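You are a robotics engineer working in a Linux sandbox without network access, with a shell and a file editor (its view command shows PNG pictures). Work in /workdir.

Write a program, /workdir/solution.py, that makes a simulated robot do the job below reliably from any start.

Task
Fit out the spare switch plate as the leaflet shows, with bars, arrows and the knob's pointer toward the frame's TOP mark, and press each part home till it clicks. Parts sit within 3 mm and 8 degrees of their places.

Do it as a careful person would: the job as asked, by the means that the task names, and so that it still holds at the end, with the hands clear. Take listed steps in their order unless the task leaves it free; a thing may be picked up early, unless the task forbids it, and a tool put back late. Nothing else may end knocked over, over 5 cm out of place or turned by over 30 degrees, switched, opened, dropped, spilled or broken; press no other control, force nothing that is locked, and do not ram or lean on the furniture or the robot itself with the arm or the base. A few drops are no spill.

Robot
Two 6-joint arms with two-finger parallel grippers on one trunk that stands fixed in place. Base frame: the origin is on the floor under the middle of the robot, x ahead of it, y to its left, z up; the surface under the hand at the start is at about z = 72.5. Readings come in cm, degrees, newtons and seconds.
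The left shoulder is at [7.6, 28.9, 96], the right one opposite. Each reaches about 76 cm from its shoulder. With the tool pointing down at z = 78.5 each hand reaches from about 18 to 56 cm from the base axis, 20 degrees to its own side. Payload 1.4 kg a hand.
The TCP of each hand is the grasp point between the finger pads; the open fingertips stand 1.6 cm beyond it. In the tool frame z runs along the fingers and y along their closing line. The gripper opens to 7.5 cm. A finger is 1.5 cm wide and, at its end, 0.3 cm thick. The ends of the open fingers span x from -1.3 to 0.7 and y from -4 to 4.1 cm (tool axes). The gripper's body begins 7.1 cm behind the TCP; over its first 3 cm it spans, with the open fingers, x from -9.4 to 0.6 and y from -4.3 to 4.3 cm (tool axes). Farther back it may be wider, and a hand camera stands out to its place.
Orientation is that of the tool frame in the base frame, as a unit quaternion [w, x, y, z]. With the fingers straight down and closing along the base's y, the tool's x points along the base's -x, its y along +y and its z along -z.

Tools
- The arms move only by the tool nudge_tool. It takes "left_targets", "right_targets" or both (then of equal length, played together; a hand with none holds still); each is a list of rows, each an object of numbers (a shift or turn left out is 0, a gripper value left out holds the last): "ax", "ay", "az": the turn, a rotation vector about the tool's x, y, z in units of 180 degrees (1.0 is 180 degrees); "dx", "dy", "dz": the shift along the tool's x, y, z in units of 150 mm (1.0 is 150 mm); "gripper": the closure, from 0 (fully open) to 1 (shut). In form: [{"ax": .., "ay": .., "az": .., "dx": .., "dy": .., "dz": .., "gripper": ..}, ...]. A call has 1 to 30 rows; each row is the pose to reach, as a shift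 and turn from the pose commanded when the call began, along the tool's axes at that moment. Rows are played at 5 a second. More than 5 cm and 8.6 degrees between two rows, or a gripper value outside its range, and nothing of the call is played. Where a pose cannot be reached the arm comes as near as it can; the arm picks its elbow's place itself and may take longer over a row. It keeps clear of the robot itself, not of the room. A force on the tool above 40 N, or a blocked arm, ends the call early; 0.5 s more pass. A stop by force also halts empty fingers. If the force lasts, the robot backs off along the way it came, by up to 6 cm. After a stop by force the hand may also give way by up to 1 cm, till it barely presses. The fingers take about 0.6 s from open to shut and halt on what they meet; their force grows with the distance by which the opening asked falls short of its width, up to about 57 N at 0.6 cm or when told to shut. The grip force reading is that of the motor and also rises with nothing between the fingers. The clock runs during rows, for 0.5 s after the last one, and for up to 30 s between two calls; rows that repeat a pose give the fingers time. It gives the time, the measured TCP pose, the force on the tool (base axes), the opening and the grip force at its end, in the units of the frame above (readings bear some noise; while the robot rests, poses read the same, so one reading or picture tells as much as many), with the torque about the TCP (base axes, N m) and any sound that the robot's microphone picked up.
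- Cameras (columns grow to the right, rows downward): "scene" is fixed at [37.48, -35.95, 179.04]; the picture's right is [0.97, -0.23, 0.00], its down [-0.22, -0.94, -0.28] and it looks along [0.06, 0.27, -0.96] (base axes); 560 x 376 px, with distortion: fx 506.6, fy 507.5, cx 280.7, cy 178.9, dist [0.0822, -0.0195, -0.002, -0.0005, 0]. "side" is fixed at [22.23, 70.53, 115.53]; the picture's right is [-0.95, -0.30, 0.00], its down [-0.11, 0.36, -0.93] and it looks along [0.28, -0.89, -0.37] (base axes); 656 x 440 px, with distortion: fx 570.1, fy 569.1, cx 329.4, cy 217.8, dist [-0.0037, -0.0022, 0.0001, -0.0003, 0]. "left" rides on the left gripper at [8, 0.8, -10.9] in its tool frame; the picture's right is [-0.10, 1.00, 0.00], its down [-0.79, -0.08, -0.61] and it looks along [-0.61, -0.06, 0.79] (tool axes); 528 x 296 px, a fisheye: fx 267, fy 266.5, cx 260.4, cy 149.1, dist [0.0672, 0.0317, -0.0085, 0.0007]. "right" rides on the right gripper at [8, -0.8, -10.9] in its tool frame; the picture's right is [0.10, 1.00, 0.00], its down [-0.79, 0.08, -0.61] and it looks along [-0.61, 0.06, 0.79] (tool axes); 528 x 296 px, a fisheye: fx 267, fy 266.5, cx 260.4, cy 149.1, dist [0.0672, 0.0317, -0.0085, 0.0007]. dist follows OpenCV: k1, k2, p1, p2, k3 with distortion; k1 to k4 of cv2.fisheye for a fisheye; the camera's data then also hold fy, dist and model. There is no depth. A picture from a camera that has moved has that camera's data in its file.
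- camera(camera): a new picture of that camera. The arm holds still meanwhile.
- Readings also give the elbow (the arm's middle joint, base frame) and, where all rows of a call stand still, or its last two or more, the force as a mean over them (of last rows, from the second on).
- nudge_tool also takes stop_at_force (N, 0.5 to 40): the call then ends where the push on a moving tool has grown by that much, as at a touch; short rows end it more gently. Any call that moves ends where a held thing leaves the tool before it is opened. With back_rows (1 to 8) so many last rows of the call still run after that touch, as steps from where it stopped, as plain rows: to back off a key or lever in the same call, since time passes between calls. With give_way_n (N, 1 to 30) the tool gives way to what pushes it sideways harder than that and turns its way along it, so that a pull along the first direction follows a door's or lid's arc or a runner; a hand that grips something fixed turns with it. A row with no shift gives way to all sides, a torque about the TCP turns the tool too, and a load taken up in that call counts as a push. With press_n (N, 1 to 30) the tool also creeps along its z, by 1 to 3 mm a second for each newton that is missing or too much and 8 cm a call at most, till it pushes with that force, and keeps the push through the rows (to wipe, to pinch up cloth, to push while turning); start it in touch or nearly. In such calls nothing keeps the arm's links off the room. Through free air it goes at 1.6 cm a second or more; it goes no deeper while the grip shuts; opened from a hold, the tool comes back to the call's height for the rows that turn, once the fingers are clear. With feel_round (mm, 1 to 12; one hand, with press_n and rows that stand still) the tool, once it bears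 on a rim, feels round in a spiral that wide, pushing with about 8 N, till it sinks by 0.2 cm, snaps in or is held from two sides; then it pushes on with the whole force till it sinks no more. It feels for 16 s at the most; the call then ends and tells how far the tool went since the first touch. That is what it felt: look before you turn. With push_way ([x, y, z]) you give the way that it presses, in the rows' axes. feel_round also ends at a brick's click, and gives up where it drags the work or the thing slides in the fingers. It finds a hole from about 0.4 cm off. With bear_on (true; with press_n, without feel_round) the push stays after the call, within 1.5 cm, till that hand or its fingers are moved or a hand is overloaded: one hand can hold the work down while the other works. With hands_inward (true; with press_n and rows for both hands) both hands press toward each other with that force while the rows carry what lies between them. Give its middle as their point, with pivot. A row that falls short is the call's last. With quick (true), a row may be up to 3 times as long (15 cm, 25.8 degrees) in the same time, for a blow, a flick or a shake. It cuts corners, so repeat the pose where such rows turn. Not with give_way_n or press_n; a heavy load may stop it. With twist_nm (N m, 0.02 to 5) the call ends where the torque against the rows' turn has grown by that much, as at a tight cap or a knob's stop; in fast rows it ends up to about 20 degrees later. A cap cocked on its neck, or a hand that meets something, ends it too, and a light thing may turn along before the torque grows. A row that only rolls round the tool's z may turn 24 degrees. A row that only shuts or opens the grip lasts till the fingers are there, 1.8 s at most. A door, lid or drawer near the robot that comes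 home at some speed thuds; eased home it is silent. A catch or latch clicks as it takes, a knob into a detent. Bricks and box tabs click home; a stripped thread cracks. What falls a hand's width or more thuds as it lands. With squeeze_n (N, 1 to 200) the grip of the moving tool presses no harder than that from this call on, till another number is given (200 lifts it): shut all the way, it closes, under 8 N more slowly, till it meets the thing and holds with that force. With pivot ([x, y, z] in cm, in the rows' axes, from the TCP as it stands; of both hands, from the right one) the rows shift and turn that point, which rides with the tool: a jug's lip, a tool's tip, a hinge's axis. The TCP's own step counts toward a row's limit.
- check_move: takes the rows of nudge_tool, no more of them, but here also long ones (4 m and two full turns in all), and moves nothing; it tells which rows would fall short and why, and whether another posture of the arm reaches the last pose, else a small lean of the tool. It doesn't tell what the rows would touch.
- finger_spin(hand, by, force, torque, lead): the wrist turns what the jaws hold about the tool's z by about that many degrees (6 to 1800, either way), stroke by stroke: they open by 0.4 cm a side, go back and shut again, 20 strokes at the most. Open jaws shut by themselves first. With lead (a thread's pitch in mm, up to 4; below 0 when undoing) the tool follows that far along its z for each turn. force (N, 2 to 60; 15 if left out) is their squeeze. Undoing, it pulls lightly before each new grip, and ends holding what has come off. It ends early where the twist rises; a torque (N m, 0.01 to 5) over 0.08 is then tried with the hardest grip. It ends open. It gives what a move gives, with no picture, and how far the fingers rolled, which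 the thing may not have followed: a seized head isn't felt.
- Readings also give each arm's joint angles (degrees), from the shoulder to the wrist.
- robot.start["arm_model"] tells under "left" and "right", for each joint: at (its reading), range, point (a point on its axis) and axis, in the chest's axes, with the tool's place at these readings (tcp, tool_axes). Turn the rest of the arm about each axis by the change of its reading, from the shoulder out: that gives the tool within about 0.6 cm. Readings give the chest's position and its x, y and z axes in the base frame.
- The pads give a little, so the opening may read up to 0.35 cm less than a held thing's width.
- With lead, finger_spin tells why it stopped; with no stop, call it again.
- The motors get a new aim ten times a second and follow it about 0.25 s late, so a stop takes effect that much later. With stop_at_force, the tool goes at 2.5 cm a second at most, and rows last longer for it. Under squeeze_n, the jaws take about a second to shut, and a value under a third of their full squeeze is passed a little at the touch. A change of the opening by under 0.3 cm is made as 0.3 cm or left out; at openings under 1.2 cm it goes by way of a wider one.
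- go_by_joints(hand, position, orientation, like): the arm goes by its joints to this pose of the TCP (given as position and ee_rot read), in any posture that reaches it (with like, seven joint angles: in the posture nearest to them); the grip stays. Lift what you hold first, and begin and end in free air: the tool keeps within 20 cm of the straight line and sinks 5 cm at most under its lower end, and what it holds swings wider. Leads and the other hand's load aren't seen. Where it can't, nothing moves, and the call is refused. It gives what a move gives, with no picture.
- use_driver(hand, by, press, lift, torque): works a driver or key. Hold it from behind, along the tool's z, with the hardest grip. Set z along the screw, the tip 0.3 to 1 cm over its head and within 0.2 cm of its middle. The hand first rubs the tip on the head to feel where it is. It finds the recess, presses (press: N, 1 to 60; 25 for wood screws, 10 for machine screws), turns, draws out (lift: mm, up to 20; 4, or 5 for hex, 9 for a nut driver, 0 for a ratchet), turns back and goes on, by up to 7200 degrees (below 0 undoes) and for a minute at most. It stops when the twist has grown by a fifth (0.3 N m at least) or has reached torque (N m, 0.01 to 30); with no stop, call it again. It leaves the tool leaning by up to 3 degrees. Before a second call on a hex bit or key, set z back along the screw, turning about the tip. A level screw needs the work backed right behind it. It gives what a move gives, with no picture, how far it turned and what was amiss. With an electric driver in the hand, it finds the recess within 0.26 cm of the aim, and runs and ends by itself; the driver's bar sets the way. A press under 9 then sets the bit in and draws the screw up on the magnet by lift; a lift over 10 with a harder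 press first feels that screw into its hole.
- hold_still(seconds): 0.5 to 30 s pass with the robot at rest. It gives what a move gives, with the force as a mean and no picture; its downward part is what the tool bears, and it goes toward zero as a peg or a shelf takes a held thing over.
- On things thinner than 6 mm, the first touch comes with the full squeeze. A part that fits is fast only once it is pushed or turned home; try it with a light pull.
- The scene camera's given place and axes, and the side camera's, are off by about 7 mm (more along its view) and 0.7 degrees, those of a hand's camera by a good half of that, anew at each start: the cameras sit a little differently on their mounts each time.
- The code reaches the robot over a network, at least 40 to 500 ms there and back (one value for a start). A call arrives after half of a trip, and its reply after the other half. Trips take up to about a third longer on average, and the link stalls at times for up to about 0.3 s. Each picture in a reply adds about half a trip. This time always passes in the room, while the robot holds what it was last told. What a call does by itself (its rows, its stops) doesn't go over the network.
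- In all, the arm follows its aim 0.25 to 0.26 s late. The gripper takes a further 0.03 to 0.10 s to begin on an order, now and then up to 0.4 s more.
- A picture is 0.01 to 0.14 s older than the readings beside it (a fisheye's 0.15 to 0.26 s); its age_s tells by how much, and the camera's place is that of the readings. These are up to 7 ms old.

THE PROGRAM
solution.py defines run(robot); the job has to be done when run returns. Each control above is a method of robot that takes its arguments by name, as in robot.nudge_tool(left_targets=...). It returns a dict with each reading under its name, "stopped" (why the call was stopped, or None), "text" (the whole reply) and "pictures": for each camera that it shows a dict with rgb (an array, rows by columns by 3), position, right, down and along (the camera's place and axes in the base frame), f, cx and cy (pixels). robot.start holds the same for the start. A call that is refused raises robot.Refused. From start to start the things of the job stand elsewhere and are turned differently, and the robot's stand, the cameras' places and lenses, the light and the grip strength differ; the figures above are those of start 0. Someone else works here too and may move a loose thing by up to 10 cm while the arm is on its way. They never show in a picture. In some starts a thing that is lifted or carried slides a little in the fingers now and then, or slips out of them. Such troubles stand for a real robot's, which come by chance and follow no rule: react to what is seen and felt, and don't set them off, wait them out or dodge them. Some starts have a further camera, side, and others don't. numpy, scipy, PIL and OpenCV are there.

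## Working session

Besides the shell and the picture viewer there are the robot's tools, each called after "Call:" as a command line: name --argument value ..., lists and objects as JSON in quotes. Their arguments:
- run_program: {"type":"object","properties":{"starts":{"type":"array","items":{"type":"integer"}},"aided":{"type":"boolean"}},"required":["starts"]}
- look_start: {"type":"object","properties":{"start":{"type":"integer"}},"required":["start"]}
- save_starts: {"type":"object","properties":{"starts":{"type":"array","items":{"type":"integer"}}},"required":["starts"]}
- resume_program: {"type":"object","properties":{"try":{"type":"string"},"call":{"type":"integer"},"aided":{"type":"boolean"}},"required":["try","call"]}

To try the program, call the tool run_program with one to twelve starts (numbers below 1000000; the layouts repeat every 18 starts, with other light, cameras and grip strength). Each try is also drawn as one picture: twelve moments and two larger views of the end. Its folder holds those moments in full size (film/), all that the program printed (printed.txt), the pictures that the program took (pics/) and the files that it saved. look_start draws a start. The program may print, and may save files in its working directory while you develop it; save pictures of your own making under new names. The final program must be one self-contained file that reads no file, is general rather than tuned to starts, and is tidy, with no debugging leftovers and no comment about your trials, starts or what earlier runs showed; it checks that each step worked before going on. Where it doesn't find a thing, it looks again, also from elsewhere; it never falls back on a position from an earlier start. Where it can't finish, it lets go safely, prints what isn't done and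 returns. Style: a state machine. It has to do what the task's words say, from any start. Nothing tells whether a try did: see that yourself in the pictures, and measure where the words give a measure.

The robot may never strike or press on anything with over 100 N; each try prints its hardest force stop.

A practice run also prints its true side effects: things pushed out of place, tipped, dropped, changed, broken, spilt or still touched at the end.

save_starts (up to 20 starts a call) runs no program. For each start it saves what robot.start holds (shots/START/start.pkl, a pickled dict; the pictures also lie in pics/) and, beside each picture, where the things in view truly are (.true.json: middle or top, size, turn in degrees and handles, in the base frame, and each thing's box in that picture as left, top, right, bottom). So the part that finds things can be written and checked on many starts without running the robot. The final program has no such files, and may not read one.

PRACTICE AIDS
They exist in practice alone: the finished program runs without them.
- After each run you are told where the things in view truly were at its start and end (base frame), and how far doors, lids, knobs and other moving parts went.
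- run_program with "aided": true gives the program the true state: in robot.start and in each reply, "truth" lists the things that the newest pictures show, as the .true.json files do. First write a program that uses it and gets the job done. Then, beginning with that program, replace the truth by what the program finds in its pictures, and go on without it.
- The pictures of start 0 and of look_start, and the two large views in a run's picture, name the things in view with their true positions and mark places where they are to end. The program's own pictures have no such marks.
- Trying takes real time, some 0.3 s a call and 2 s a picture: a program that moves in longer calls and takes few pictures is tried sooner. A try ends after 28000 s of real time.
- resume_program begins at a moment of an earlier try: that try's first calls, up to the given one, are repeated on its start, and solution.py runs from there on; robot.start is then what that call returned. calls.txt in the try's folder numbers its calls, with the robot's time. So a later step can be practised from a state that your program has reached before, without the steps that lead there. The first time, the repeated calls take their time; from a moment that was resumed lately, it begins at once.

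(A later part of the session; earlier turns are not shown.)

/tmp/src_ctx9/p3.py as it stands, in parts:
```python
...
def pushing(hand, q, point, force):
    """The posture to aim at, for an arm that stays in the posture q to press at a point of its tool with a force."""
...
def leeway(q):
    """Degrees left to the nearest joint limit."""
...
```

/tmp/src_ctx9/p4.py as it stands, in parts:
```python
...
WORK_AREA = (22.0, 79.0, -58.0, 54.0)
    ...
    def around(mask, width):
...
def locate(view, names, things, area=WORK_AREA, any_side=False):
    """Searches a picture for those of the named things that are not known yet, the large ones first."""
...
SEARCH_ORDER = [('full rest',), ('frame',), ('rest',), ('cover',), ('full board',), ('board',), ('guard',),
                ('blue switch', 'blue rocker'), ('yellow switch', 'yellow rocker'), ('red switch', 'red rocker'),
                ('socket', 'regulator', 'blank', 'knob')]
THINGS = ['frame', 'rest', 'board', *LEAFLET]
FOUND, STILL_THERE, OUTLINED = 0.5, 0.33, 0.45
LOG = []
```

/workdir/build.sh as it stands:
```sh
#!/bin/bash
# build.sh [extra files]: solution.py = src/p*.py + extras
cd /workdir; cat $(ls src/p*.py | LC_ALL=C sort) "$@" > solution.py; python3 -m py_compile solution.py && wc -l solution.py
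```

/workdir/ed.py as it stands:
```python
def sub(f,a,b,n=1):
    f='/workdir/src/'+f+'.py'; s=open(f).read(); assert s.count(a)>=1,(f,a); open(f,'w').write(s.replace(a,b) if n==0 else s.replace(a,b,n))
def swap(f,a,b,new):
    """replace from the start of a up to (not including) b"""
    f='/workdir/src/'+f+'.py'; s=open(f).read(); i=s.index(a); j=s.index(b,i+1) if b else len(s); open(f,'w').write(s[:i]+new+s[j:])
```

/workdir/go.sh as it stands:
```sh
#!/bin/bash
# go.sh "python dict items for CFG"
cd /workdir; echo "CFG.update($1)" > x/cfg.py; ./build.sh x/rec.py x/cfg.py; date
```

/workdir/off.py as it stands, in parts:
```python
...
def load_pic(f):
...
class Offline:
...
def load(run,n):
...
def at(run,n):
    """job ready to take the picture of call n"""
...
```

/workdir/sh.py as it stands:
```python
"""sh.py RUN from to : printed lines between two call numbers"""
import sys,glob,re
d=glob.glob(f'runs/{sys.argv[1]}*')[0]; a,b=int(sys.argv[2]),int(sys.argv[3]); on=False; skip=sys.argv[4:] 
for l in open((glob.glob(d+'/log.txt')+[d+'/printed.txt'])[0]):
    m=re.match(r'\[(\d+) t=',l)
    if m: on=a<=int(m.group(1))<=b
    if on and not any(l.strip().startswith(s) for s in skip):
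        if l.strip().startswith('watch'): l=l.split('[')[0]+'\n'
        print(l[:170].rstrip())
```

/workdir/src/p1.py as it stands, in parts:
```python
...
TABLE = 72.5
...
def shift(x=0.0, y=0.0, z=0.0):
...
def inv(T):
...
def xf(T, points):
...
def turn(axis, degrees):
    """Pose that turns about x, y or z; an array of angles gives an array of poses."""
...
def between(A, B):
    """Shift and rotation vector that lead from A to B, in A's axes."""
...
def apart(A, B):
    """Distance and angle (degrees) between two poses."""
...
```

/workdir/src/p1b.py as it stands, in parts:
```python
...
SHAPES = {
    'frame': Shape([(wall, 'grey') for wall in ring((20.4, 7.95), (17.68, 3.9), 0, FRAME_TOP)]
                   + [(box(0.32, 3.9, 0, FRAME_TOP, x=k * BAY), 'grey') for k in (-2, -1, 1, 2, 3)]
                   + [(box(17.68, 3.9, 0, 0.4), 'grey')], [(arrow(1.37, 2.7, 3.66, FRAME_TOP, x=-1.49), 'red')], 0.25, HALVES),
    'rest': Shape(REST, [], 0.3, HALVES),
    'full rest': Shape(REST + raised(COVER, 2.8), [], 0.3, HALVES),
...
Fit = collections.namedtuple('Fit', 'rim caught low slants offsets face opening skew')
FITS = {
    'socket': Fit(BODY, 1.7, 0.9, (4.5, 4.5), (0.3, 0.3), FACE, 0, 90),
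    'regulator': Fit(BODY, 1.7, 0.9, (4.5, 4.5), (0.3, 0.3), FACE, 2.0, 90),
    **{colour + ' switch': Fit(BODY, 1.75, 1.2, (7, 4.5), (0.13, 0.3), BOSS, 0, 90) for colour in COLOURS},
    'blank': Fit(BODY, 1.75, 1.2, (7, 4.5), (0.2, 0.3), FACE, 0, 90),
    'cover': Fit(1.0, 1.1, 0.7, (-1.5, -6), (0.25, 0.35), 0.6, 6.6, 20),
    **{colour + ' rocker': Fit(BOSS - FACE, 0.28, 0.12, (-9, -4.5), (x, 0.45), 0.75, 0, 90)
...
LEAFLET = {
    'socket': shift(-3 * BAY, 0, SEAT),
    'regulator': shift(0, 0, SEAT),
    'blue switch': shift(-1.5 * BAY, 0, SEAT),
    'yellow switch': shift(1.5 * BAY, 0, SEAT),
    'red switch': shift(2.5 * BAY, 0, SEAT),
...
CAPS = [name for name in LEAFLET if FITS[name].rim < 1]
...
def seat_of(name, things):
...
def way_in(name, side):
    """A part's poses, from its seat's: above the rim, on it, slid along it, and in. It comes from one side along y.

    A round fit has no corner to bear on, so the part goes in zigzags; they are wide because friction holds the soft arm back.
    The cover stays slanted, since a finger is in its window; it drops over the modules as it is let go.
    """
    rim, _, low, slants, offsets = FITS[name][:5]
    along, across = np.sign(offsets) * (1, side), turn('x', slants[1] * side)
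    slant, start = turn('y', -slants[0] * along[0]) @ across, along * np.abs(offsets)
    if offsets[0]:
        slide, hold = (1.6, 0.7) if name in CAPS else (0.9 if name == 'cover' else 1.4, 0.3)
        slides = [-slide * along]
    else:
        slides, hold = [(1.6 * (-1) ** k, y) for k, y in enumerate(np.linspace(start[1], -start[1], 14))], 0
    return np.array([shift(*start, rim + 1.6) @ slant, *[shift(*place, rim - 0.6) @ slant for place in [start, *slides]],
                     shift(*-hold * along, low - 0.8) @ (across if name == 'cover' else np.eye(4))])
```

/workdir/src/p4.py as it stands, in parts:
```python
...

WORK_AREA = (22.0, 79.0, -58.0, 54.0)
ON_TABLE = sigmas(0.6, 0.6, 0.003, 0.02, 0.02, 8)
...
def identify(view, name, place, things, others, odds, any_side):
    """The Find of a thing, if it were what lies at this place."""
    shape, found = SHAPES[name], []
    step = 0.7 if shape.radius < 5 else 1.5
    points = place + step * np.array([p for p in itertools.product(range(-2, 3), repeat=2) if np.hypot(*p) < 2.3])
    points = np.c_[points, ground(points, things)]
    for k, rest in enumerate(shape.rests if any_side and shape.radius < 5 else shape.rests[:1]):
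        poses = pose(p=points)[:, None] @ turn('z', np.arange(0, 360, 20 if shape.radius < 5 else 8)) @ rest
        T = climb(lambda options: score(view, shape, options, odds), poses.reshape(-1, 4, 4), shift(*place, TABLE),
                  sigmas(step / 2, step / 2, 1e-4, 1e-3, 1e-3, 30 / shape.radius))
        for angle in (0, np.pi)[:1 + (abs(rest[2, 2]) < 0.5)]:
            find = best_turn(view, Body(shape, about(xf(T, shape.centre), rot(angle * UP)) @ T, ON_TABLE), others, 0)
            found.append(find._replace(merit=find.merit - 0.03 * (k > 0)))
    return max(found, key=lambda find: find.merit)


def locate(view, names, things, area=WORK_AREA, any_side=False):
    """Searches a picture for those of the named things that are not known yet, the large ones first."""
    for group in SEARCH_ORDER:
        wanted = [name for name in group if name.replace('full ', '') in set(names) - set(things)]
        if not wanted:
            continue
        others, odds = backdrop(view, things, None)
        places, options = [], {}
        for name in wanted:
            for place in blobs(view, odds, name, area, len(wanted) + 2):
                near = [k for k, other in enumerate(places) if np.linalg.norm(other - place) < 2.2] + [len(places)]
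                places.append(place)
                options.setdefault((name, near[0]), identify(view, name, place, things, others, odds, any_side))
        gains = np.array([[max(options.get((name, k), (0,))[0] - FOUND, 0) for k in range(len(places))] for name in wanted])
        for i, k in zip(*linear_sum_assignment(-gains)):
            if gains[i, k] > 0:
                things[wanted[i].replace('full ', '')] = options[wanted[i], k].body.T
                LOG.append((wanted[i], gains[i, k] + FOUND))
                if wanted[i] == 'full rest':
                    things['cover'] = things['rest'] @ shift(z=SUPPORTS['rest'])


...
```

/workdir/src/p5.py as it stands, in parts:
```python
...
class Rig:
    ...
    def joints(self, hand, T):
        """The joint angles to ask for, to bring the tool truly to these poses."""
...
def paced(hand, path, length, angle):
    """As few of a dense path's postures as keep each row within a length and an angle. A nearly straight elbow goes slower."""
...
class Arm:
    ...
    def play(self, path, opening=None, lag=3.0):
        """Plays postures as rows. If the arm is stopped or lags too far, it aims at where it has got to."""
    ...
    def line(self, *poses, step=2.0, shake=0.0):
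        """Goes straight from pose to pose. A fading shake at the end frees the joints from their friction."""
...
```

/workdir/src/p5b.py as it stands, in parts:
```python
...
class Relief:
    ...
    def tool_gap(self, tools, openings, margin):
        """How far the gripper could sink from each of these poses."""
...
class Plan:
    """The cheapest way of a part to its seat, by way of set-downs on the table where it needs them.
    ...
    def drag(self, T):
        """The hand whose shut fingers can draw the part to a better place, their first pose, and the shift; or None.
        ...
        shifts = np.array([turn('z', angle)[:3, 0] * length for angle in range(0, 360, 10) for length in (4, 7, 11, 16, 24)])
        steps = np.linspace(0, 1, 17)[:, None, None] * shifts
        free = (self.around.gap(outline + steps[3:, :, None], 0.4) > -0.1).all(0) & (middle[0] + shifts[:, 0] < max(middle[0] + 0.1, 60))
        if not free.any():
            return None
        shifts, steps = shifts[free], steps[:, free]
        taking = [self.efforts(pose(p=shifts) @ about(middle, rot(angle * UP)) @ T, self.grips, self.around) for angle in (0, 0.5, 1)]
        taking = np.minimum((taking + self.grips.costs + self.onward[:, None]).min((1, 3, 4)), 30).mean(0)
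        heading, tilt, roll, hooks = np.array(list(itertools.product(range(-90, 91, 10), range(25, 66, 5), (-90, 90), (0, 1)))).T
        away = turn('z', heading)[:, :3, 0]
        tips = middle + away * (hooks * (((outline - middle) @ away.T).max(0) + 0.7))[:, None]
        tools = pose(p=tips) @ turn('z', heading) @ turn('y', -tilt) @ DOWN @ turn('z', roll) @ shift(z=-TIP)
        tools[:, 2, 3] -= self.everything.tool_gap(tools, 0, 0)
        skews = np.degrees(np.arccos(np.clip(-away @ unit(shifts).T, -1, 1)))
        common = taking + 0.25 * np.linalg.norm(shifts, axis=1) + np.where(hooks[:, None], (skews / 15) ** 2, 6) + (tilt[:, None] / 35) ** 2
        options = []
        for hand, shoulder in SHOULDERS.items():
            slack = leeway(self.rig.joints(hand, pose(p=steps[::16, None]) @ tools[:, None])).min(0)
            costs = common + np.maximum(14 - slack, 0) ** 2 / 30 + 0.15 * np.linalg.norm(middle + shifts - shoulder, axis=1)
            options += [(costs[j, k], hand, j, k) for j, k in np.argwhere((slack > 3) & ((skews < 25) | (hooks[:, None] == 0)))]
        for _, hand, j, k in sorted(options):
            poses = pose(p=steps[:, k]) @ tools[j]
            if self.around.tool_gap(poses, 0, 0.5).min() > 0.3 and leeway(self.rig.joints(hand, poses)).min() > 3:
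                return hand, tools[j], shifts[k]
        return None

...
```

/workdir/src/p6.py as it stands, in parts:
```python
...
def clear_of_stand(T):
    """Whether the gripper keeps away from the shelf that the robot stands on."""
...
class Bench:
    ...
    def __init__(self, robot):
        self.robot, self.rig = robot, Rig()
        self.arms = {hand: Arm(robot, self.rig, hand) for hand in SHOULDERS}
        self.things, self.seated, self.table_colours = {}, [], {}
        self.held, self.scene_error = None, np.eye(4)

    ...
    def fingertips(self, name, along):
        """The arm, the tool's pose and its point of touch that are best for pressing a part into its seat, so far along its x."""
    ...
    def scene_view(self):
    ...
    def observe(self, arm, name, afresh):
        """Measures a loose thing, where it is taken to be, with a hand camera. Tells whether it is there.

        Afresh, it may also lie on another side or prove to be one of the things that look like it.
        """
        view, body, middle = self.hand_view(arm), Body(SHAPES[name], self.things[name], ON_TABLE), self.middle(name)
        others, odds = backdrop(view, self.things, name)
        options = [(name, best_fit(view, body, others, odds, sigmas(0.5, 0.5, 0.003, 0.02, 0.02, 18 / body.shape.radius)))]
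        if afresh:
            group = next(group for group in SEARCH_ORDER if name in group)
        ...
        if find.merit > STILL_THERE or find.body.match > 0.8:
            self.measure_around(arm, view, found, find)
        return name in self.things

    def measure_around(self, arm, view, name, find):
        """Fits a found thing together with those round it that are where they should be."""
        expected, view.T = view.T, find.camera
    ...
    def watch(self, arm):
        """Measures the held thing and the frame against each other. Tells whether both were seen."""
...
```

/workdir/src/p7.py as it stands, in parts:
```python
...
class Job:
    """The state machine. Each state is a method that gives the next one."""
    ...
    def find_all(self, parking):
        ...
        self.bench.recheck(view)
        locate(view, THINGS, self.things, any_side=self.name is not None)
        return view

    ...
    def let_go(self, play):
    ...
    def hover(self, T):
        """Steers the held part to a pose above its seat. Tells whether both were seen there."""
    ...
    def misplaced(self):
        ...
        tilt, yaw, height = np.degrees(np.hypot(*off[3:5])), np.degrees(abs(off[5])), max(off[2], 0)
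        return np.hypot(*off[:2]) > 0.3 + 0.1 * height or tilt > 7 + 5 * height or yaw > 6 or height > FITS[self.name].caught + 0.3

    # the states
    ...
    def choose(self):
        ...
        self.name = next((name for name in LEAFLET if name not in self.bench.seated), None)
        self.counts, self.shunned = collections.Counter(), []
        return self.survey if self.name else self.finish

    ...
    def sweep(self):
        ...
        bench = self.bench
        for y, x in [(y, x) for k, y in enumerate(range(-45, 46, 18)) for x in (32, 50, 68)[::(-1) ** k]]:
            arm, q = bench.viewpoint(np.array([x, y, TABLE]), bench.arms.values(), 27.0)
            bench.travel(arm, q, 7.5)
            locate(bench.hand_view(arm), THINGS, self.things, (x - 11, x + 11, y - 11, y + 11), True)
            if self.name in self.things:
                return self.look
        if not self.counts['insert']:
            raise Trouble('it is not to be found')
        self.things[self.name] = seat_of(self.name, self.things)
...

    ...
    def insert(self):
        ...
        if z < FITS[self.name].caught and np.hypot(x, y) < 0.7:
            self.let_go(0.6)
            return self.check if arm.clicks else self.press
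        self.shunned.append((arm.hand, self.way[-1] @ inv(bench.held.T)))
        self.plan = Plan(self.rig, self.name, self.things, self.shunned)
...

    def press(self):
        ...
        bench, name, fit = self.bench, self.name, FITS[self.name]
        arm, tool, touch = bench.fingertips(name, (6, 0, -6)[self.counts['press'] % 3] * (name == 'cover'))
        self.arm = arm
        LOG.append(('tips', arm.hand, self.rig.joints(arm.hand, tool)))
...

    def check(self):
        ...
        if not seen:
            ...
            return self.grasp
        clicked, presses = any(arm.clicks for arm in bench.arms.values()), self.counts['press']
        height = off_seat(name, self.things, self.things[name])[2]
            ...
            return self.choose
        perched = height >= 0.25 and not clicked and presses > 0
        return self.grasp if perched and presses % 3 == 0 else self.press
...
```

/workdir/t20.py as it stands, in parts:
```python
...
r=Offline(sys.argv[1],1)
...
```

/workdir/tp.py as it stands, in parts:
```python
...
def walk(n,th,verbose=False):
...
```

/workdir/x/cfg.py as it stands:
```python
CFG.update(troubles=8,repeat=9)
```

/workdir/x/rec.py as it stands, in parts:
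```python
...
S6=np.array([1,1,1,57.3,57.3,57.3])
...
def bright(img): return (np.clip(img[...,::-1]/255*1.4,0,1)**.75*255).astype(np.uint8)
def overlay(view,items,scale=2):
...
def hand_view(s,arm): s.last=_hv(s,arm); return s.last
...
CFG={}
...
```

```bash
cd /workdir; cat > /tmp/t.py <<'E'
exec(open('/workdir/off.py').read())
ims=[]
for n in (110,292):
    job,b,arm=at('031_start43',n); v=b.hand_view(arm); im=overlay(v,[(SHAPES['frame'],b.things['frame'])]); ims.append(im)
cv2.imwrite('/workdir/v/o.jpg',np.vstack(ims))
E
python3 - <<'E'
import pickle
L=pickle.load(open('/workdir/runs/031_start43/rec.pkl','rb'))
print([(i+1,e[1]['camera']) for i,e in enumerate(L) if e[0]=='camera'])
E
sed -i 's/(110,292)/(111,292)/' /tmp/t.py; python3 /tmp/t.py
```

```text
[(3, 'left'), (6, 'left'), (9, 'left'), (12, 'right'), (15, 'right'), (18, 'right'), (22, 'scene'), (25, 'left'), (28, 'left'), (31, 'left'), (34, 'left'), (39, 'right'), (42, 'right'), (45, 'right'), (49, 'right'), (52, 'scene'), (55, 'scene'), (58, 'left'), (63, 'left'), (71, 'left'), (74, 'left'), (76, 'left'), (80, 'left'), (85, 'left'), (91, 'left'), (102, 'left'), (104, 'scene'), (107, 'scene'), (111, 'left'), (116, 'left'), (118, 'scene'), (121, 'scene'), (124, 'left'), (126, 'scene'), (129, 'scene'), (133, 'scene'), (136, 'left'), (143, 'right'), (146, 'scene'), (149, 'scene'), (152, 'left'), (154, 'scene'), (157, 'scene'), (161, 'scene'), (164, 'right'), (168, 'right'), (171, 'right'), (174, 'right'), (177, 'right'), (180, 'right'), (184, 'right'), (188, 'right'), (191, 'right'), (196, 'left'), (199, 'left'), (202, 'left'), (206, 'left'), (208, 'scene'), (211, 'scene'), (214, 'left'), (218, 'right'), (221, 'right'), (224, 'right'), (227, 'right'), (230, 'right'), (233, 'right'), (236, 'right'), (239, 'right'),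 (243, 'left'), (248, 'left'), (250, 'scene'), (253, 'scene'), (256, 'left'), (258, 'scene'), (261, 'scene'), (265, 'scene'), (268, 'right'), (271, 'right'), (274, 'right'), (277, 'right'), (280, 'right'), (283, 'right'), (286, 'right'), (289, 'right'), (292, 'right'), (296, 'scene')]
```

View /workdir/v/o.jpg

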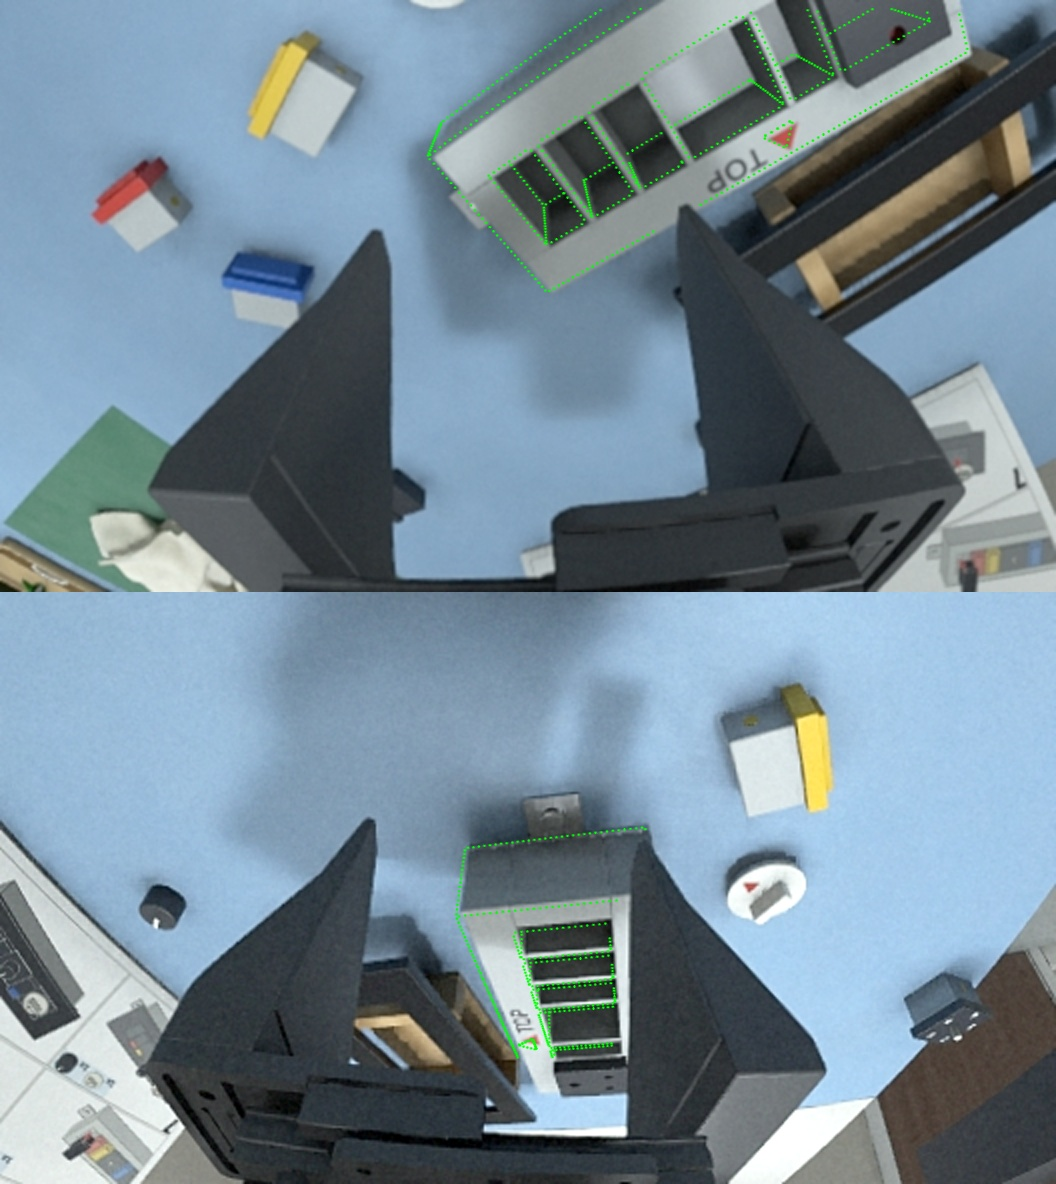

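```bash
cd /workdir; cat > /tmp/e5.py <<'E'
from ed import *
sub('p4','WORK_AREA = (22.0,','WORK_AREA = (17.0,')
sub('p4','''            found.append(find._replace(merit=find.merit - 0.03 * (k > 0)))
''','''            aloft = xf(find.body.T, shape.corners)[:, 2].min() > TABLE + 3
            found.append(find._replace(merit=find.merit - 0.03 * (k > 0) - 0.08 * aloft))
''')
sub('p4','''def locate(view, names, things, area=WORK_AREA, any_side=False):
    """Searches a picture for those of the named things that are not known yet, the large ones first."""
    for group in SEARCH_ORDER:
        wanted = [name for name in group if name.replace('full ', '') in set(names) - set(things)]
''','''def locate(view, things, area=WORK_AREA, any_side=False, refuted=()):
    """Searches a picture for the things that are not known yet, the large ones first. Finds at refuted places count for less."""
    for group in SEARCH_ORDER:
        wanted = [name for name in group if name.replace('full ', '') not in things]
''')
sub('p4','''        gains = np.array([[max(options.get((name, k), (0,))[0] - FOUND, 0) for k in range(len(places))] for name in wanted])
''','''        gains = np.zeros((len(wanted), len(places)))
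        for (name, k), find in options.items():
            doubts = sum(np.linalg.norm((xf(find.body.T, find.body.shape.centre) - place)[:2]) < 4 for place in refuted)
            gains[wanted.index(name), k] = max(find.merit - 0.12 * doubts - FOUND, 0)
''')
sub('p6','''        self.things, self.seated, self.table_colours = {}, [], {}
''','''        self.things, self.seated, self.refuted, self.table_colours = {}, [], [], {}
''')
sub('p6','''            self.measure_around(arm, view, found, find)
        return name in self.things
''','''            self.measure_around(arm, view, found, find)
        else:
            self.refuted.append(middle)
        return name in self.things
''')
sub('p7','locate(view, THINGS, self.things, any_side=self.name is not None)','locate(view, self.things, WORK_AREA, self.name is not None, self.bench.refuted)')
sub('p7','locate(bench.hand_view(arm), THINGS, self.things, (x - 11, x + 11, y - 11, y + 11), True)','locate(bench.hand_view(arm), self.things, (x - 12, x + 12, y - 11, y + 11), True, bench.refuted)')
sub('p7','for x in (32, 50, 68)[','for x in (28, 48, 68)[')
sub('p7','''        if not self.counts['insert']:
            raise''','''        bench.refuted = []
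        if not self.counts['insert']:
            raise''')
sub('p7','''        self.counts, self.shunned = collections.Counter(), []
        return self.survey if''','''        self.counts, self.shunned, self.bench.refuted = collections.Counter(), [], []
        return self.survey if''')
# the cover's way in
swap('p1b','    if offsets[0]:',None,'''    sink = 1.3 if name == 'cover' else 0.6
    if offsets[0]:
        slide, hold = (1.6, 0.7) if name in [*CAPS, 'cover'] else (1.4, 0.3)
        slides = [-slide * along]
    else:
        slides, hold = [(1.6 * (-1) ** k, y) for k, y in enumerate(np.linspace(start[1], -start[1], 14))], 0
    return np.array([shift(*start, rim + 1.6) @ slant, *[shift(*place, rim - sink) @ slant for place in [start, *slides]],
                     shift(*-hold * along, low - 0.2 - sink) @ (across if name == 'cover' else np.eye(4))])
''')
sub('p1b',"'cover': Fit(1.0, 1.1, 0.7,","'cover': Fit(1.0, 1.0, 0.7,")
sub('p7','''        return np.hypot(*off[:2]) > 0.3 + 0.1 * height or tilt > 7 + 5 * height or yaw > 6 or height > FITS[self.name].caught + 0.3
''','''        highest = 0.47 if self.name == 'cover' else FITS[self.name].caught + 0.3
        return np.hypot(*off[:2]) > 0.3 + 0.1 * height or tilt > 7 + 5 * height or yaw > 6 or height > highest
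''')
sub('p7','''            self.let_go(0.6)
''','''            self.let_go(0.6)
            self.counts['presses'] = 0
''')
sub('p7','''        arm, tool, touch = bench.fingertips(name, (6, 0, -6)[self.counts['press'] % 3] * (name == 'cover'))
''','''        self.counts['presses'] += 1
        arm, tool, touch = bench.fingertips(name, (6, 0, -6)[self.counts['presses'] % 3] * (name == 'cover'))
''')
sub('p7',"for arm in bench.arms.values()), self.counts['press']","for arm in bench.arms.values()), self.counts['presses']")
sub('p7','perched = height >= 0.25 and not','perched = height > 0.3 and not')
E
python3 /tmp/e5.py; grep -n "locate(" *.py x/*.py | head; cat > /tmp/t.py <<'E'
exec(open('/workdir/off.py').read())
job,b,arm=at('031_start43',107); v=b.scene_view(); b.things.pop('regulator',None); locate(v,b.things,WORK_AREA,True); print(LOG,b.things['regulator'].round(2))
os.chdir('/workdir')
exec(open('tp.py').read().split("if __name__")[0])
for n in ('regulator','red switch','knob','guard'):
  for p in ((22,21.4),(20,30),(19,0),(19,-28),(21,-42)):
    th=dict(L[7])
    for m in LEAFLET:
        if m==n: break
        th[m]=seat_of(m,th)
    th[n]=shift(*(p-th[n][:2,3]))@th[n]; print(walk(n,th)[0])
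E
python3 /tmp/t.py
```

```text
mkframes.py:4:    s=shot(i); v=scene_view(s); th={}; locate(v,['frame','rest','cover'],th); G=truth(i)
solution.py:863:def locate(view, names, things, area=WORK_AREA, any_side=False):
solution.py:1619:        locate(view, THINGS, self.things, any_side=self.name is not None)
solution.py:1710:            locate(bench.hand_view(arm), THINGS, self.things, (x - 11, x + 11, y - 11, y + 11), True)
t10.py:4:v=b.scene_view(); locate(v,[n for n in SHAPES if 'full' not in n],b.things); b.level_scene(v); LOG.clear(); ims=[]
t11.py:4:v=b.scene_view(); locate(v,[n for n in SHAPES if 'full' not in n],b.things); b.level_scene(v); LOG.clear(); ims=[]
t6.py:4:    v=scene_view(shot(i)); v.T=D[i]; G=truth(i); things={}; t=time.time(); LOG.clear(); locate(v,[n for n in SHAPES if 'full' not in n],things); m=dict(LOG); out=[]
t7.py:4:    v=scene_view(shot(i)); v.T=D[i]; G=truth(i); things={}; locate(v,['board'],things); print(i,pose_error('board',things['board'],G['board']))
t9.py:4:v=b.scene_view(); locate(v,[n for n in SHAPES if 'full' not in n],b.things); b.level_scene(v); LOG.clear(); ims=[]
x/e3.py:6:        v=b.scene_view(); locate(v,[n for n in SHAPES if 'full' not in n],b.things); b.level_scene(v); print([(n,round(v,2)) for n,v in LOG[6:]]); del LOG[6:]
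[('regulator', np.float64(0.8149641995752851))] [[-0.86 -0.52 -0.   19.73]
 [ 0.52 -0.86 -0.   21.48]
 [-0.   -0.    1.   72.5 ]
 [ 0.    0.    0.    1.  ]]
regulator(22,21) l4.5[-29/0>-29/0]c35
regulator(20,30) l4.5~1[-38/0>-37/0]c37
regulator(19,0) r4.5~1[-43/0>-37/0]c47 l4.5[0/0>0/0]
regulator(19,-28) r4.5~2[-42/0>-37/0]c36 l4.5[0/0>0/0]
regulator(21,-42) r4.5[-37/0>-30/0]c27 l4.5[0/0>0/0]
red switch(22,21) l3.8[-34/0>-27/0]c35 l4.5[40/0>-37/0] l4.5[0/0>0/0]
red switch(20,30) l3.8~3[-39/0>-34/0]c36 l4.5[40/0>-37/0] l4.5[0/0>0/0]
red switch(19,0) NONE!
red switch(19,-28) NONE!
red switch(21,-42) r3.8~3[-35/0>-27/0]c34 l4.5[40/0>-37/0] l4.5[0/0>0/0]
knob(22,21) l2.4[-22/0>-22/0]c45
knob(20,30) l2.4[-37/0>-30/0]c38 l2.4[0/0>0/0]
knob(19,0) NONE!
knob(19,-28) NONE!
knob(21,-42) r2.4[-37/0>-30/0]c45 l2.4[0/0>0/0]
guard(22,21) l0.5~11[-29/0>-29/0]c32
guard(20,30) l0.5~6[-36/4>-37/0]c45
guard(19,0) NONE!
guard(19,-28) NONE!
guard(21,-42) r0.5~1[-36/0>-30/0]c38 l0.5[0/0>0/0]
```

```bash
cd /workdir; python3 - <<'E'
from ed import *
sub('p5b','itertools.product(range(-90, 91, 10), range(25, 66, 5)','itertools.product(range(0, 360, 10), range(25, 66, 5)')
sub('p5b','''            if self.around.tool_gap(poses, 0, 0.5).min() > 0.3 and leeway(self.rig.joints(hand, poses)).min() > 3:''',
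'''            if ((self.around.tool_gap(poses, 0, 0.5) > 0.3) & clear_of_stand(poses) & (leeway(self.rig.joints(hand, poses)) > 3)).all():''')
E
cat > /tmp/t.py <<'E'
exec(open('tp.py').read().split("if __name__")[0]); np.set_printoptions(precision=1,suppress=True)
for n,p in (('red switch',(19,0)),('knob',(19,-28)),('guard',(19,0))):
    th=dict(L[7])
    for m in LEAFLET:
        if m==n: break
        th[m]=seat_of(m,th)
    th[n]=shift(*(p-th[n][:2,3]))@th[n]; t=time.time(); d=Plan(rig,n,th,[]).drag(th[n]); print(d and (d[0],joints(d[0],d[1]),d[2]),time.time()-t)
E
python3 /tmp/t.py; ./go.sh "troubles=8,repeat=9,until=('blue rocker','survey'),resume=('031_start26',484)"
```

```text
('right', array([ 50.2,  62.5,  87.5,  60.4,  54.6, -35.8]), array([ 6.6, -2.4,  0. ])) 3.051460027694702
('right', array([  6.6,  38.3, 132.1,  46.4,  16.8, -69. ]), array([ 3.8, -1.4,  0. ])) 4.065969467163086
('left', array([-51.8,  54.6,  94.7,  48. , -42.2,  24.9]), array([6.6, 2.4, 0. ])) 2.4202640056610107
2017 solution.py
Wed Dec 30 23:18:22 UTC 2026
```

Call:
resume_program --try "031_start26" --call 484

```text
start 26: the program ran to its end; ended at 1015 s after 79 calls; force stops 1, the hardest at 40 N; side effects: none; picture: runs/032_start26/film.png
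truly, at the start (base frame, cm): socket module middle [32.0, 6.3, 74.1], turned -116.0 degrees; fan regulator middle [45.5, 33.6, 74.5], turned 99.0 degrees; blank module middle [41.7, -22.5, 73.5], turned 87.0 degrees; blue switch module middle [58.0, 6.9, 73.5], turned 173.0 degrees; blue barred rocker middle [60.5, -15.0, 74.6], turned -85.0 degrees; yellow switch module middle [61.9, -24.6, 73.5], turned 30.0 degrees; yellow barred rocker middle [59.7, -4.7, 74.6], turned -85.0 degrees; red switch module middle [49.5, -7.1, 73.5], turned 116.0 degrees; red barred rocker middle [60.1, -9.9, 74.6], turned -85.0 degrees; regulator knob middle [27.6, 17.4, 73.2], turned -19.0 degrees; socket guard middle [43.7, 0.1, 73.6], turned -42.0 degrees; plate cover middle [61.5, 27.0, 75.7], turned -92.0 degrees; cover rest middle [61.5, 27.0, 73.9], turned -92.0 degrees; cream towel middle [61.4, -48.7, 74.3], its own corners [[50.8, -53.3, 73.0], [59.9, -56.4, 73.0], [73.3, -60.0, 72.9], [52.8, -49.1, 78.2]], 32% lying open
truly, at the end (base frame, cm): socket module middle [48.0, 24.5, 75.7], turned -89.0 degrees; fan regulator middle [48.0, 17.8, 76.2], turned -90.0 degrees; blank module middle [48.0, 9.9, 75.7], turned -90.0 degrees; blue switch module middle [48.0, 21.2, 75.9], turned 90.0 degrees; blue barred rocker middle [60.5, -15.0, 74.6], turned -85.0 degrees; yellow switch module middle [48.0, 14.4, 75.9], turned 90.0 degrees; yellow barred rocker middle [59.7, -4.7, 74.6], turned -85.0 degrees; red switch module middle [48.0, 12.2, 75.9], turned -90.0 degrees; red barred rocker middle [60.1, -9.9, 74.6], turned -85.0 degrees; regulator knob middle [27.6, 17.4, 73.2], turned -19.0 degrees; socket guard middle [43.7, 0.1, 73.6], turned -42.0 degrees; plate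 cover middle [48.0, 17.8, 76.9], turned 90.0 degrees; cover rest middle [61.5, 27.0, 73.9], turned -92.0 degrees; rocker board middle [60.1, -9.9, 73.5], turned -85.0 degrees; switch plate leaflet middle [83.5, 1.9, 85.8], turned -82.0 degrees
cover @484: sv lk gr ca in ca in(530) pr * ck
blue rocker @563: sv <STOPPED>
```

```bash
cd /workdir; python3 sh.py 032_start26 484 600 around camera recheck bearing | cut -c1-200; python3 - <<'E'
import pickle
L=pickle.load(open('/workdir/runs/031_start26/rec.pkl','rb'))
for i,e in enumerate(L):
    if e[2].get('stopped') or 'stops so far' in e[2] and i and 'stops so far' not in next((x[2] for x in L[:i][::-1] if x[0]!='camera'),{}): print(i+1,e[0],e[2].get('stopped'),e[2].get('stops so far'),e[2]['left_contact_force'],e[2]['right_contact_force'])
E
```

```text
[484 t=884 cpu=1] cover survey
[486 t=886 cpu=1] cover look
    observe cover [('cover', 0.86, 0.94), ('cover', 0.86, 0.94)]
[490 t=892 cpu=2] cover grasp
    pick left 2.1828721663081683 [-8.37 62.34 58.54 52.07  0.86 83.66] [ 0.05 -3.36  0.06] [-0.    0.14 -0.99]
    settle [ 0.09 -0.1   0.25]
    observe cover [('cover', 0.82, 0.9)]
    settle [-0.04 -0.02 -0.23]
    settle [-0.03  0.01  0.04]
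    observe cover [('cover', 0.86, 0.92)]
    gripped [-0.02 -0.09 -0.07] 2.08
[506 t=923 cpu=3] cover carry
    held [0.89, 0.9] [-0.02  0.03 -0.2   1.25  1.07 -0.5 ] 2.08
    held [0.81, 0.81] [ 0.   -0.   -0.08  0.34 -0.09  0.04] 2.08
[512 t=931 cpu=4] cover insert
    watch True 0.97 175
    settle [0.2  0.06 0.24]
    settle [-0.04 -0.02 -0.15]
    watch True 0.98 163
    hover [ 0.09  0.01  0.19 -0.04 -0.63 -0.3 ]
    on [ 0.26  0.46  1.04 -5.63  1.55  0.12] [-1.2, -0.5, 6.0]
    watch True 0.99 168
    seen [-0.29  0.27  1.02 -3.18  0.3  -0.75] [-3.0, -0.4, 6.1]
[525 t=956 cpu=6] cover carry
    held [0.8, 0.81] [ 0.    0.   -0.05  0.29 -0.1  -0.02] 2.08
    held [0.77, 0.77] [-0.    0.01 -0.07  0.37  0.03  0.04] 2.08
[530 t=966 cpu=6] cover insert
    watch True 0.96 172
    settle [-0.06 -0.12  0.13]
    watch True 0.99 171
    hover [ 0.13 -0.08 -0.2  -0.2  -0.79 -0.07]
    on [-0.35 -0.08  0.97 -7.17 -1.64 -0.13] [5.8, -1.4, 3.6]
    watch True 0.98 128
    seen [ 0.13 -0.07  0.8  -3.75  0.93 -0.31] [1.2, -0.4, 5.0]
[545 t=990 cpu=7] cover press
    tips left [ -12.9    46.27   83.21   53.14    7.59 -102.79]
    in line or loose [(0.97, 1.0), (0.97, 1.0)] [-0.01  0.    0.17 -0.41 -0.16 -0.22] [ 0.15 -0.01  0.06  0.35  0.1  -0.17]
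    inspect cover 0.97 0.99 153 [-0.01  0.    0.14 -0.35  0.11 -0.23]
    press 5 [49.2  18.82 77.26] [7.4, -3.2, 2.5] 0
    press 11 [49.1  18.87 77.12] [3.2, -0.4, 9.0] 0
    press 16 [49.   18.92 76.98] [-0.2, 0.8, 14.1] 0
    press 20 [48.95 18.93 76.93] [0.2, 1.0, 18.3] 0
    press 24 [48.92 18.97 76.84] [1.4, -0.1, 21.9] 0
    press 27 [48.77 19.16 76.66] [4.6, -2.2, 25.4] 0
    press 30 [48.67 19.19 76.48] [1.9, 0.0, 27.0] 0
    press 33 [48.54 19.18 76.2 ] [2.8, -0.1, 29.8] 0
    ODD 559 {'heard': 'snap'}
[560 t=1011 cpu=9] cover check
    in line or loose [(0.97, 1.0), (0.97, 1.0)] [-0.01  0.    0.07 -0.41 -0.52 -0.24] [-0.15  0.02 -0.08 -0.43 -0.58  0.01]
    inspect cover 0.97 1.0 180 [-0.01  0.01 -0.02 -0.28 -0.06 -0.07]
[563 t=1014 cpu=10] cover choose
[563 t=1014 cpu=10] blue rocker survey
STOPPED
244 nudge_tool stopped in row 2 (left hand): the force on the tool passed its limit at 40 N (the readings are from after the stop); the commanded pose is now the measured one 1, the hardest at 40 N [3.6, 0.3, 0.7] [0.8, 0.5, -0.5]
```

```bash
cd /workdir; ls runs/032_start26/o0*.jpg; cat > /tmp/t.py <<'E'
exec(open('/workdir/off.py').read())
ims=[]
for n in (523,542):
    d=glob.glob('/workdir/runs/032*')[0]; r=Offline('032',484)
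    k=min(i for i in r.files if i+1+r.base>=n-2); print(k+1+r.base); p=load_pic(r.files[k]); ims.append(cv2.resize(bright(p['rgb'].astype(np.float32))[:230,40:490],None,fx=2.6,fy=2.6,interpolation=cv2.INTER_CUBIC))
cv2.imwrite('/workdir/v/o.jpg',np.vstack(ims))
E
python3 /tmp/t.py; python3 t20.py 032_start26 512 545 | cut -c1-220
```

```text
runs/032_start26/o0490.jpg
runs/032_start26/o0495.jpg
runs/032_start26/o0503.jpg
runs/032_start26/o0509.jpg
runs/032_start26/o0512.jpg
runs/032_start26/o0514.jpg
runs/032_start26/o0520.jpg
runs/032_start26/o0524.jpg
runs/032_start26/o0527.jpg
runs/032_start26/o0530.jpg
runs/032_start26/o0532.jpg
runs/032_start26/o0538.jpg
runs/032_start26/o0542.jpg
runs/032_start26/o0548.jpg
runs/032_start26/o0563.jpg
524
542Traceback (most recent call last):
  File "/workdir/t20.py", line 4, in <module>
    k,kw,rep=r.log[n-1]
             ~~~~~^^^^^
IndexError: list index out of range
```

View /workdir/v/o.jpg

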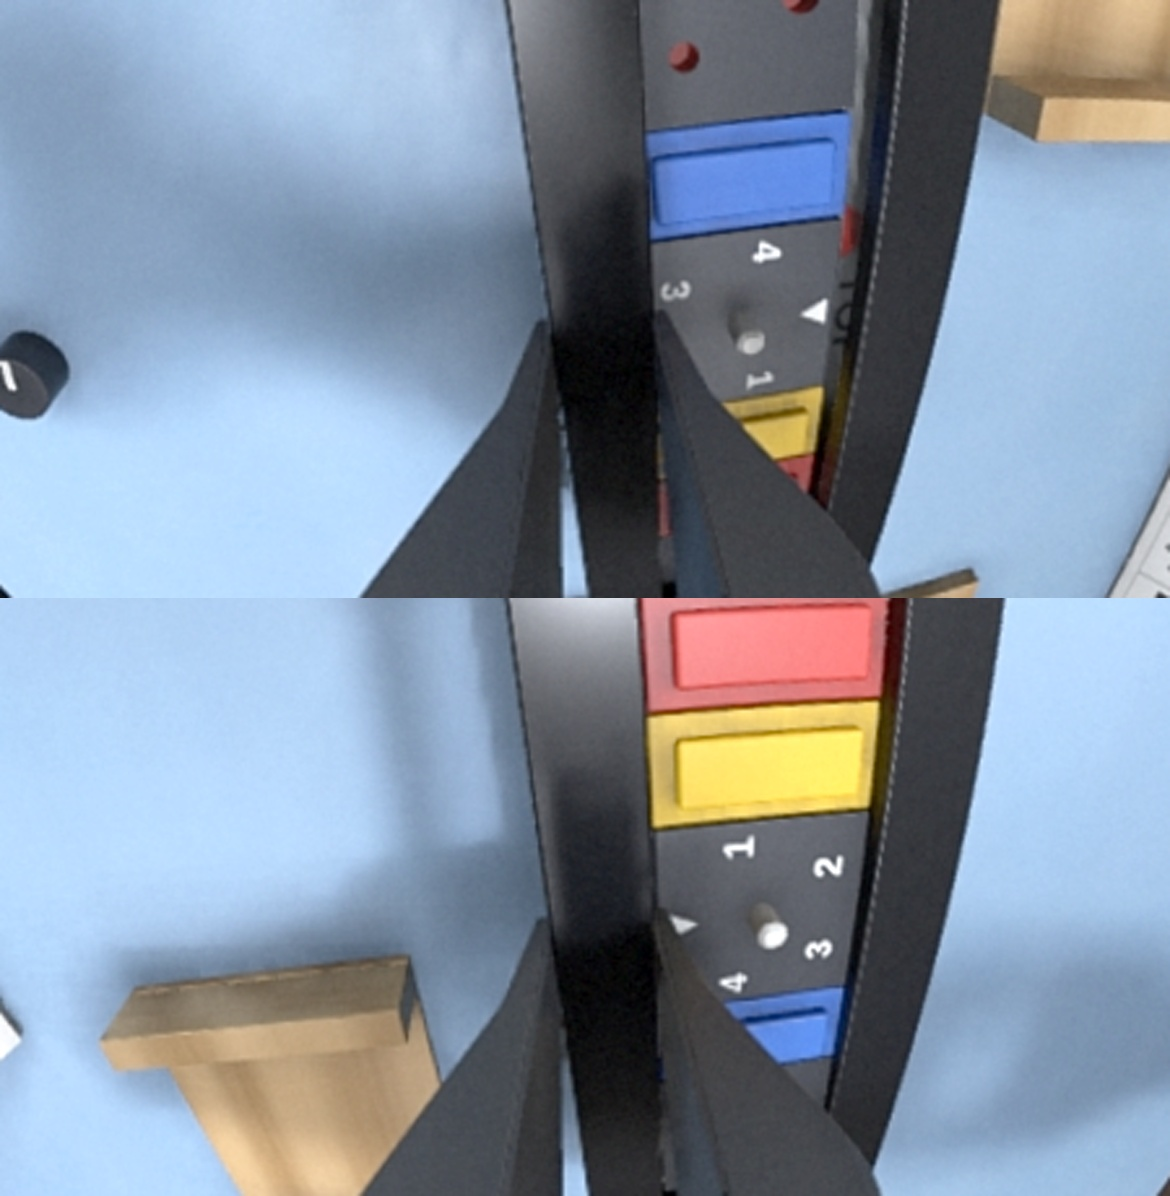

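```bash
cd /workdir; cat > x/e10.py <<'E'

def cover_way(side, sx, sy, steps):
    """steps: (x, y, z, slant y, slant x, force or None), x and y counted from the start's side"""
    return [(shift(x, side*y, z) @ turn('y', a) @ turn('x', -b*side), None if F is None else np.array([F[0], side*F[1], F[2]],float)) for x,y,z,a,b,F in steps]
WAYS={
 'old':[(.25,.35,2.6,1.5,6,None),(.25,.35,.4,1.5,6,None),(-.9,-.9,.4,1.5,6,None),(-.3,-.3,-.2,0,6,None)],
 'B':[(.25,.3,2.6,1.5,10,None),(.25,.3,.1,1.5,10,None),(-1.0,-1.8,.1,3.2,13,None),(-.5,-1.2,-.6,1,9,None)],
 'C':[(.25,.3,2.6,1.5,10,None),(.25,.3,.9,1.5,10,(0,0,-3)),(-.2,-.1,.85,1.5,10,(-2.5,-4,-2.5)),(-.2,-.1,.45,0,6,(-1,-2.5,-4))],
 'D':[(.3,.3,2.6,2,10,None),(.3,.3,1.0,2,10,(0,0,-3)),(.3,-.1,.95,2,10,(0,-4,-2.5)),(-.2,-.1,.85,1.5,10,(-3,-3,-2.5)),(-.2,-.1,.45,0,6,(-1,-2.5,-4))],
}
def trial(s):
    b,arm=s.bench,s.arm; seat=seat_of('cover',s.things); 
    twin=min(SHAPES['cover'].twins,key=lambda t:apart(seat@t,s.way[-1])[1]); side=np.sign((inv(seat)@s.way[0])[1,3])
    for key in CFG['ways']:
        W=cover_way(side,0,0,WAYS[key]); s.hover(seat@W[0][0]@twin); T=b.held.T; out=[]
        for k,(P,F) in enumerate(W[1:]):
            tool=seat@P@twin@inv(T); q=s.rig.joints(arm.hand,tool)
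            if F is not None: q=pushing(arm.hand,q,xf(inv(tool)@seat@P,(3,side*2.5,0)),seat[:3,:3]@F)
            arm.play(paced(arm.hand,np.linspace(arm.aim,q,25),.35,5),lag=9)
            if k==0 or k==len(W)-3: out.append((between(seat,arm.tool@T@inv(twin))*S6*[1,side,1,-side,1,1])[:5])
        b.watch(arm); LOG.clear()
        builtins.print(key,*out,'SEEN',between(seat,arm.tool@b.held.T@inv(twin))*S6*[1,side,1,-side,1,1],arm.reply[arm.hand+'_contact_force'])
        arm.line(shift(z=2.2)@arm.tool,step=.8)
    raise Stop
trial.__name__='insert'; Job.insert=trial
E
echo "CFG.update(troubles=3,resume=('031_start26',484),ways=['old','B','C','D']*3)" > x/cfg.py; ./build.sh x/rec.py x/e10.py x/cfg.py
```

```text
2042 solution.py
```

Call:
resume_program --try "031_start26" --call 484

```text
start 26: the program ran to its end; ended at 1183 s after 179 calls; force stops 0; side effects: plate cover is still touched; picture: runs/033_start26/film.png
truly, at the start (base frame, cm): socket module middle [32.0, 6.3, 74.1], turned -116.0 degrees; fan regulator middle [45.5, 33.6, 74.5], turned 99.0 degrees; blank module middle [41.7, -22.5, 73.5], turned 87.0 degrees; blue switch module middle [58.0, 6.9, 73.5], turned 173.0 degrees; blue barred rocker middle [60.5, -15.0, 74.6], turned -85.0 degrees; yellow switch module middle [61.9, -24.6, 73.5], turned 30.0 degrees; yellow barred rocker middle [59.7, -4.7, 74.6], turned -85.0 degrees; red switch module middle [49.5, -7.1, 73.5], turned 116.0 degrees; red barred rocker middle [60.1, -9.9, 74.6], turned -85.0 degrees; regulator knob middle [27.6, 17.4, 73.2], turned -19.0 degrees; socket guard middle [43.7, 0.1, 73.6], turned -42.0 degrees; plate cover middle [61.5, 27.0, 75.7], turned -92.0 degrees; cover rest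 middle [61.5, 27.0, 73.9], turned -92.0 degrees; cream towel middle [61.4, -48.7, 74.3], its own corners [[50.8, -53.3, 73.0], [59.9, -56.4, 73.0], [73.3, -60.0, 72.9], [52.8, -49.1, 78.2]], 32% lying open
truly, at the end (base frame, cm): socket module middle [48.0, 24.5, 75.7], turned -89.0 degrees; fan regulator middle [48.0, 17.8, 76.2], turned -90.0 degrees; blank module middle [48.0, 9.9, 75.7], turned -90.0 degrees; blue switch module middle [48.0, 21.2, 75.9], turned 90.0 degrees; blue barred rocker middle [60.5, -15.0, 74.6], turned -85.0 degrees; yellow switch module middle [48.0, 14.4, 75.9], turned 90.0 degrees; yellow barred rocker middle [59.7, -4.7, 74.6], turned -85.0 degrees; red switch module middle [48.0, 12.2, 75.9], turned -90.0 degrees; red barred rocker middle [60.1, -9.9, 74.6], turned -85.0 degrees; regulator knob middle [27.6, 17.4, 73.2], turned -19.0 degrees; socket guard middle [43.7, 0.1, 73.6], turned -42.0 degrees; plate cover middle [47.8, 17.7, 79.3], turned -90.0 degrees; cover rest middle [61.5, 27.0, 73.9], turned -92.0 degrees; rocker board middle [60.1, -9.9, 73.5], turned -85.0 degrees; switch plate leaflet middle [83.5, 1.9, 85.8], turned -82.0 degrees
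old [0.37 0.46 1.17 5.46 1.27] [-0.22  0.25  1.11  3.68  0.98] SEEN [-0.15  0.37  1.    4.11  0.88 -0.74] [-3.1, 0.2, 3.5]
B [0.25 0.53 1.   9.4  1.45] [-0.31 -0.18  1.    9.31  2.04] SEEN [-0.22  0.01  0.84  5.84  1.91 -0.58] [1.7, -0.7, 2.4]
C [ 0.25 -0.1   1.25 10.88  1.73] [-0.39 -0.4   1.14 10.71  2.37] SEEN [-0.29 -0.14  0.86  5.19  1.83 -0.41] [2.2, -1.3, 4.1]
D [ 0.29  0.03  1.15 10.36  1.92] [-1.19 -0.34  0.83 10.44  3.64] SEEN [-0.9  -0.15  0.66  6.6   2.04 -0.62] [4.2, -1.3, 3.8]
old [0.22 0.48 0.97 5.85 1.28] [-0.23  0.22  1.01  3.9   0.64] SEEN [-0.11  0.28  0.91  3.58  0.06 -0.51] [-1.9, -0.9, 2.9]
B [0.21 0.5  0.92 9.42 1.79] [-0.28 -0.11  0.98  9.25  1.8 ] SEEN [-0.25  0.04  0.7   5.53  2.2  -0.25] [0.8, -1.3, 3.2]
C [ 0.25  0.03  0.95 10.47  1.42] [-0.32 -0.2   0.86  9.98  1.74] SEEN [-0.32 -0.01  0.67  5.13  1.83  0.07] [1.9, -1.4, 2.1]
D [ 0.27  0.03  0.99 10.37  1.95] [-0.91 -0.16  0.96 10.19  2.94] SEEN [-0.78 -0.02  0.5   5.57  0.3  -0.03] [3.2, -1.7, 2.9]
old [0.35 0.52 0.85 5.79 1.35] [-0.57  0.01  0.84  4.25  1.11] SEEN [-0.43  0.13  0.79  4.79  0.68  0.07] [-1.6, 0.4, 0.9]
B [0.22 0.45 0.91 9.45 1.42] [-0.32 -0.05  0.83  9.03  1.84] SEEN [-0.27  0.06  0.67  6.22  1.84 -0.37] [2.2, -0.6, 3.0]
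C [ 0.09  0.1   1.11 10.48  2.04] [-0.4  -0.15  1.11  9.91  2.29] SEEN [-0.18 -0.01  0.68  5.74  1.94  0.07] [4.2, -2.8, 4.9]
D [ 0.29  0.08  1.06 10.68  2.04] [-0.7  -0.14  1.05 10.11  2.46] SEEN [-0.58 -0.04  0.78  5.72  1.97 -0.04] [3.5, -1.4, 4.6]
cover @484: sv lk gr ca <STOPPED>
```

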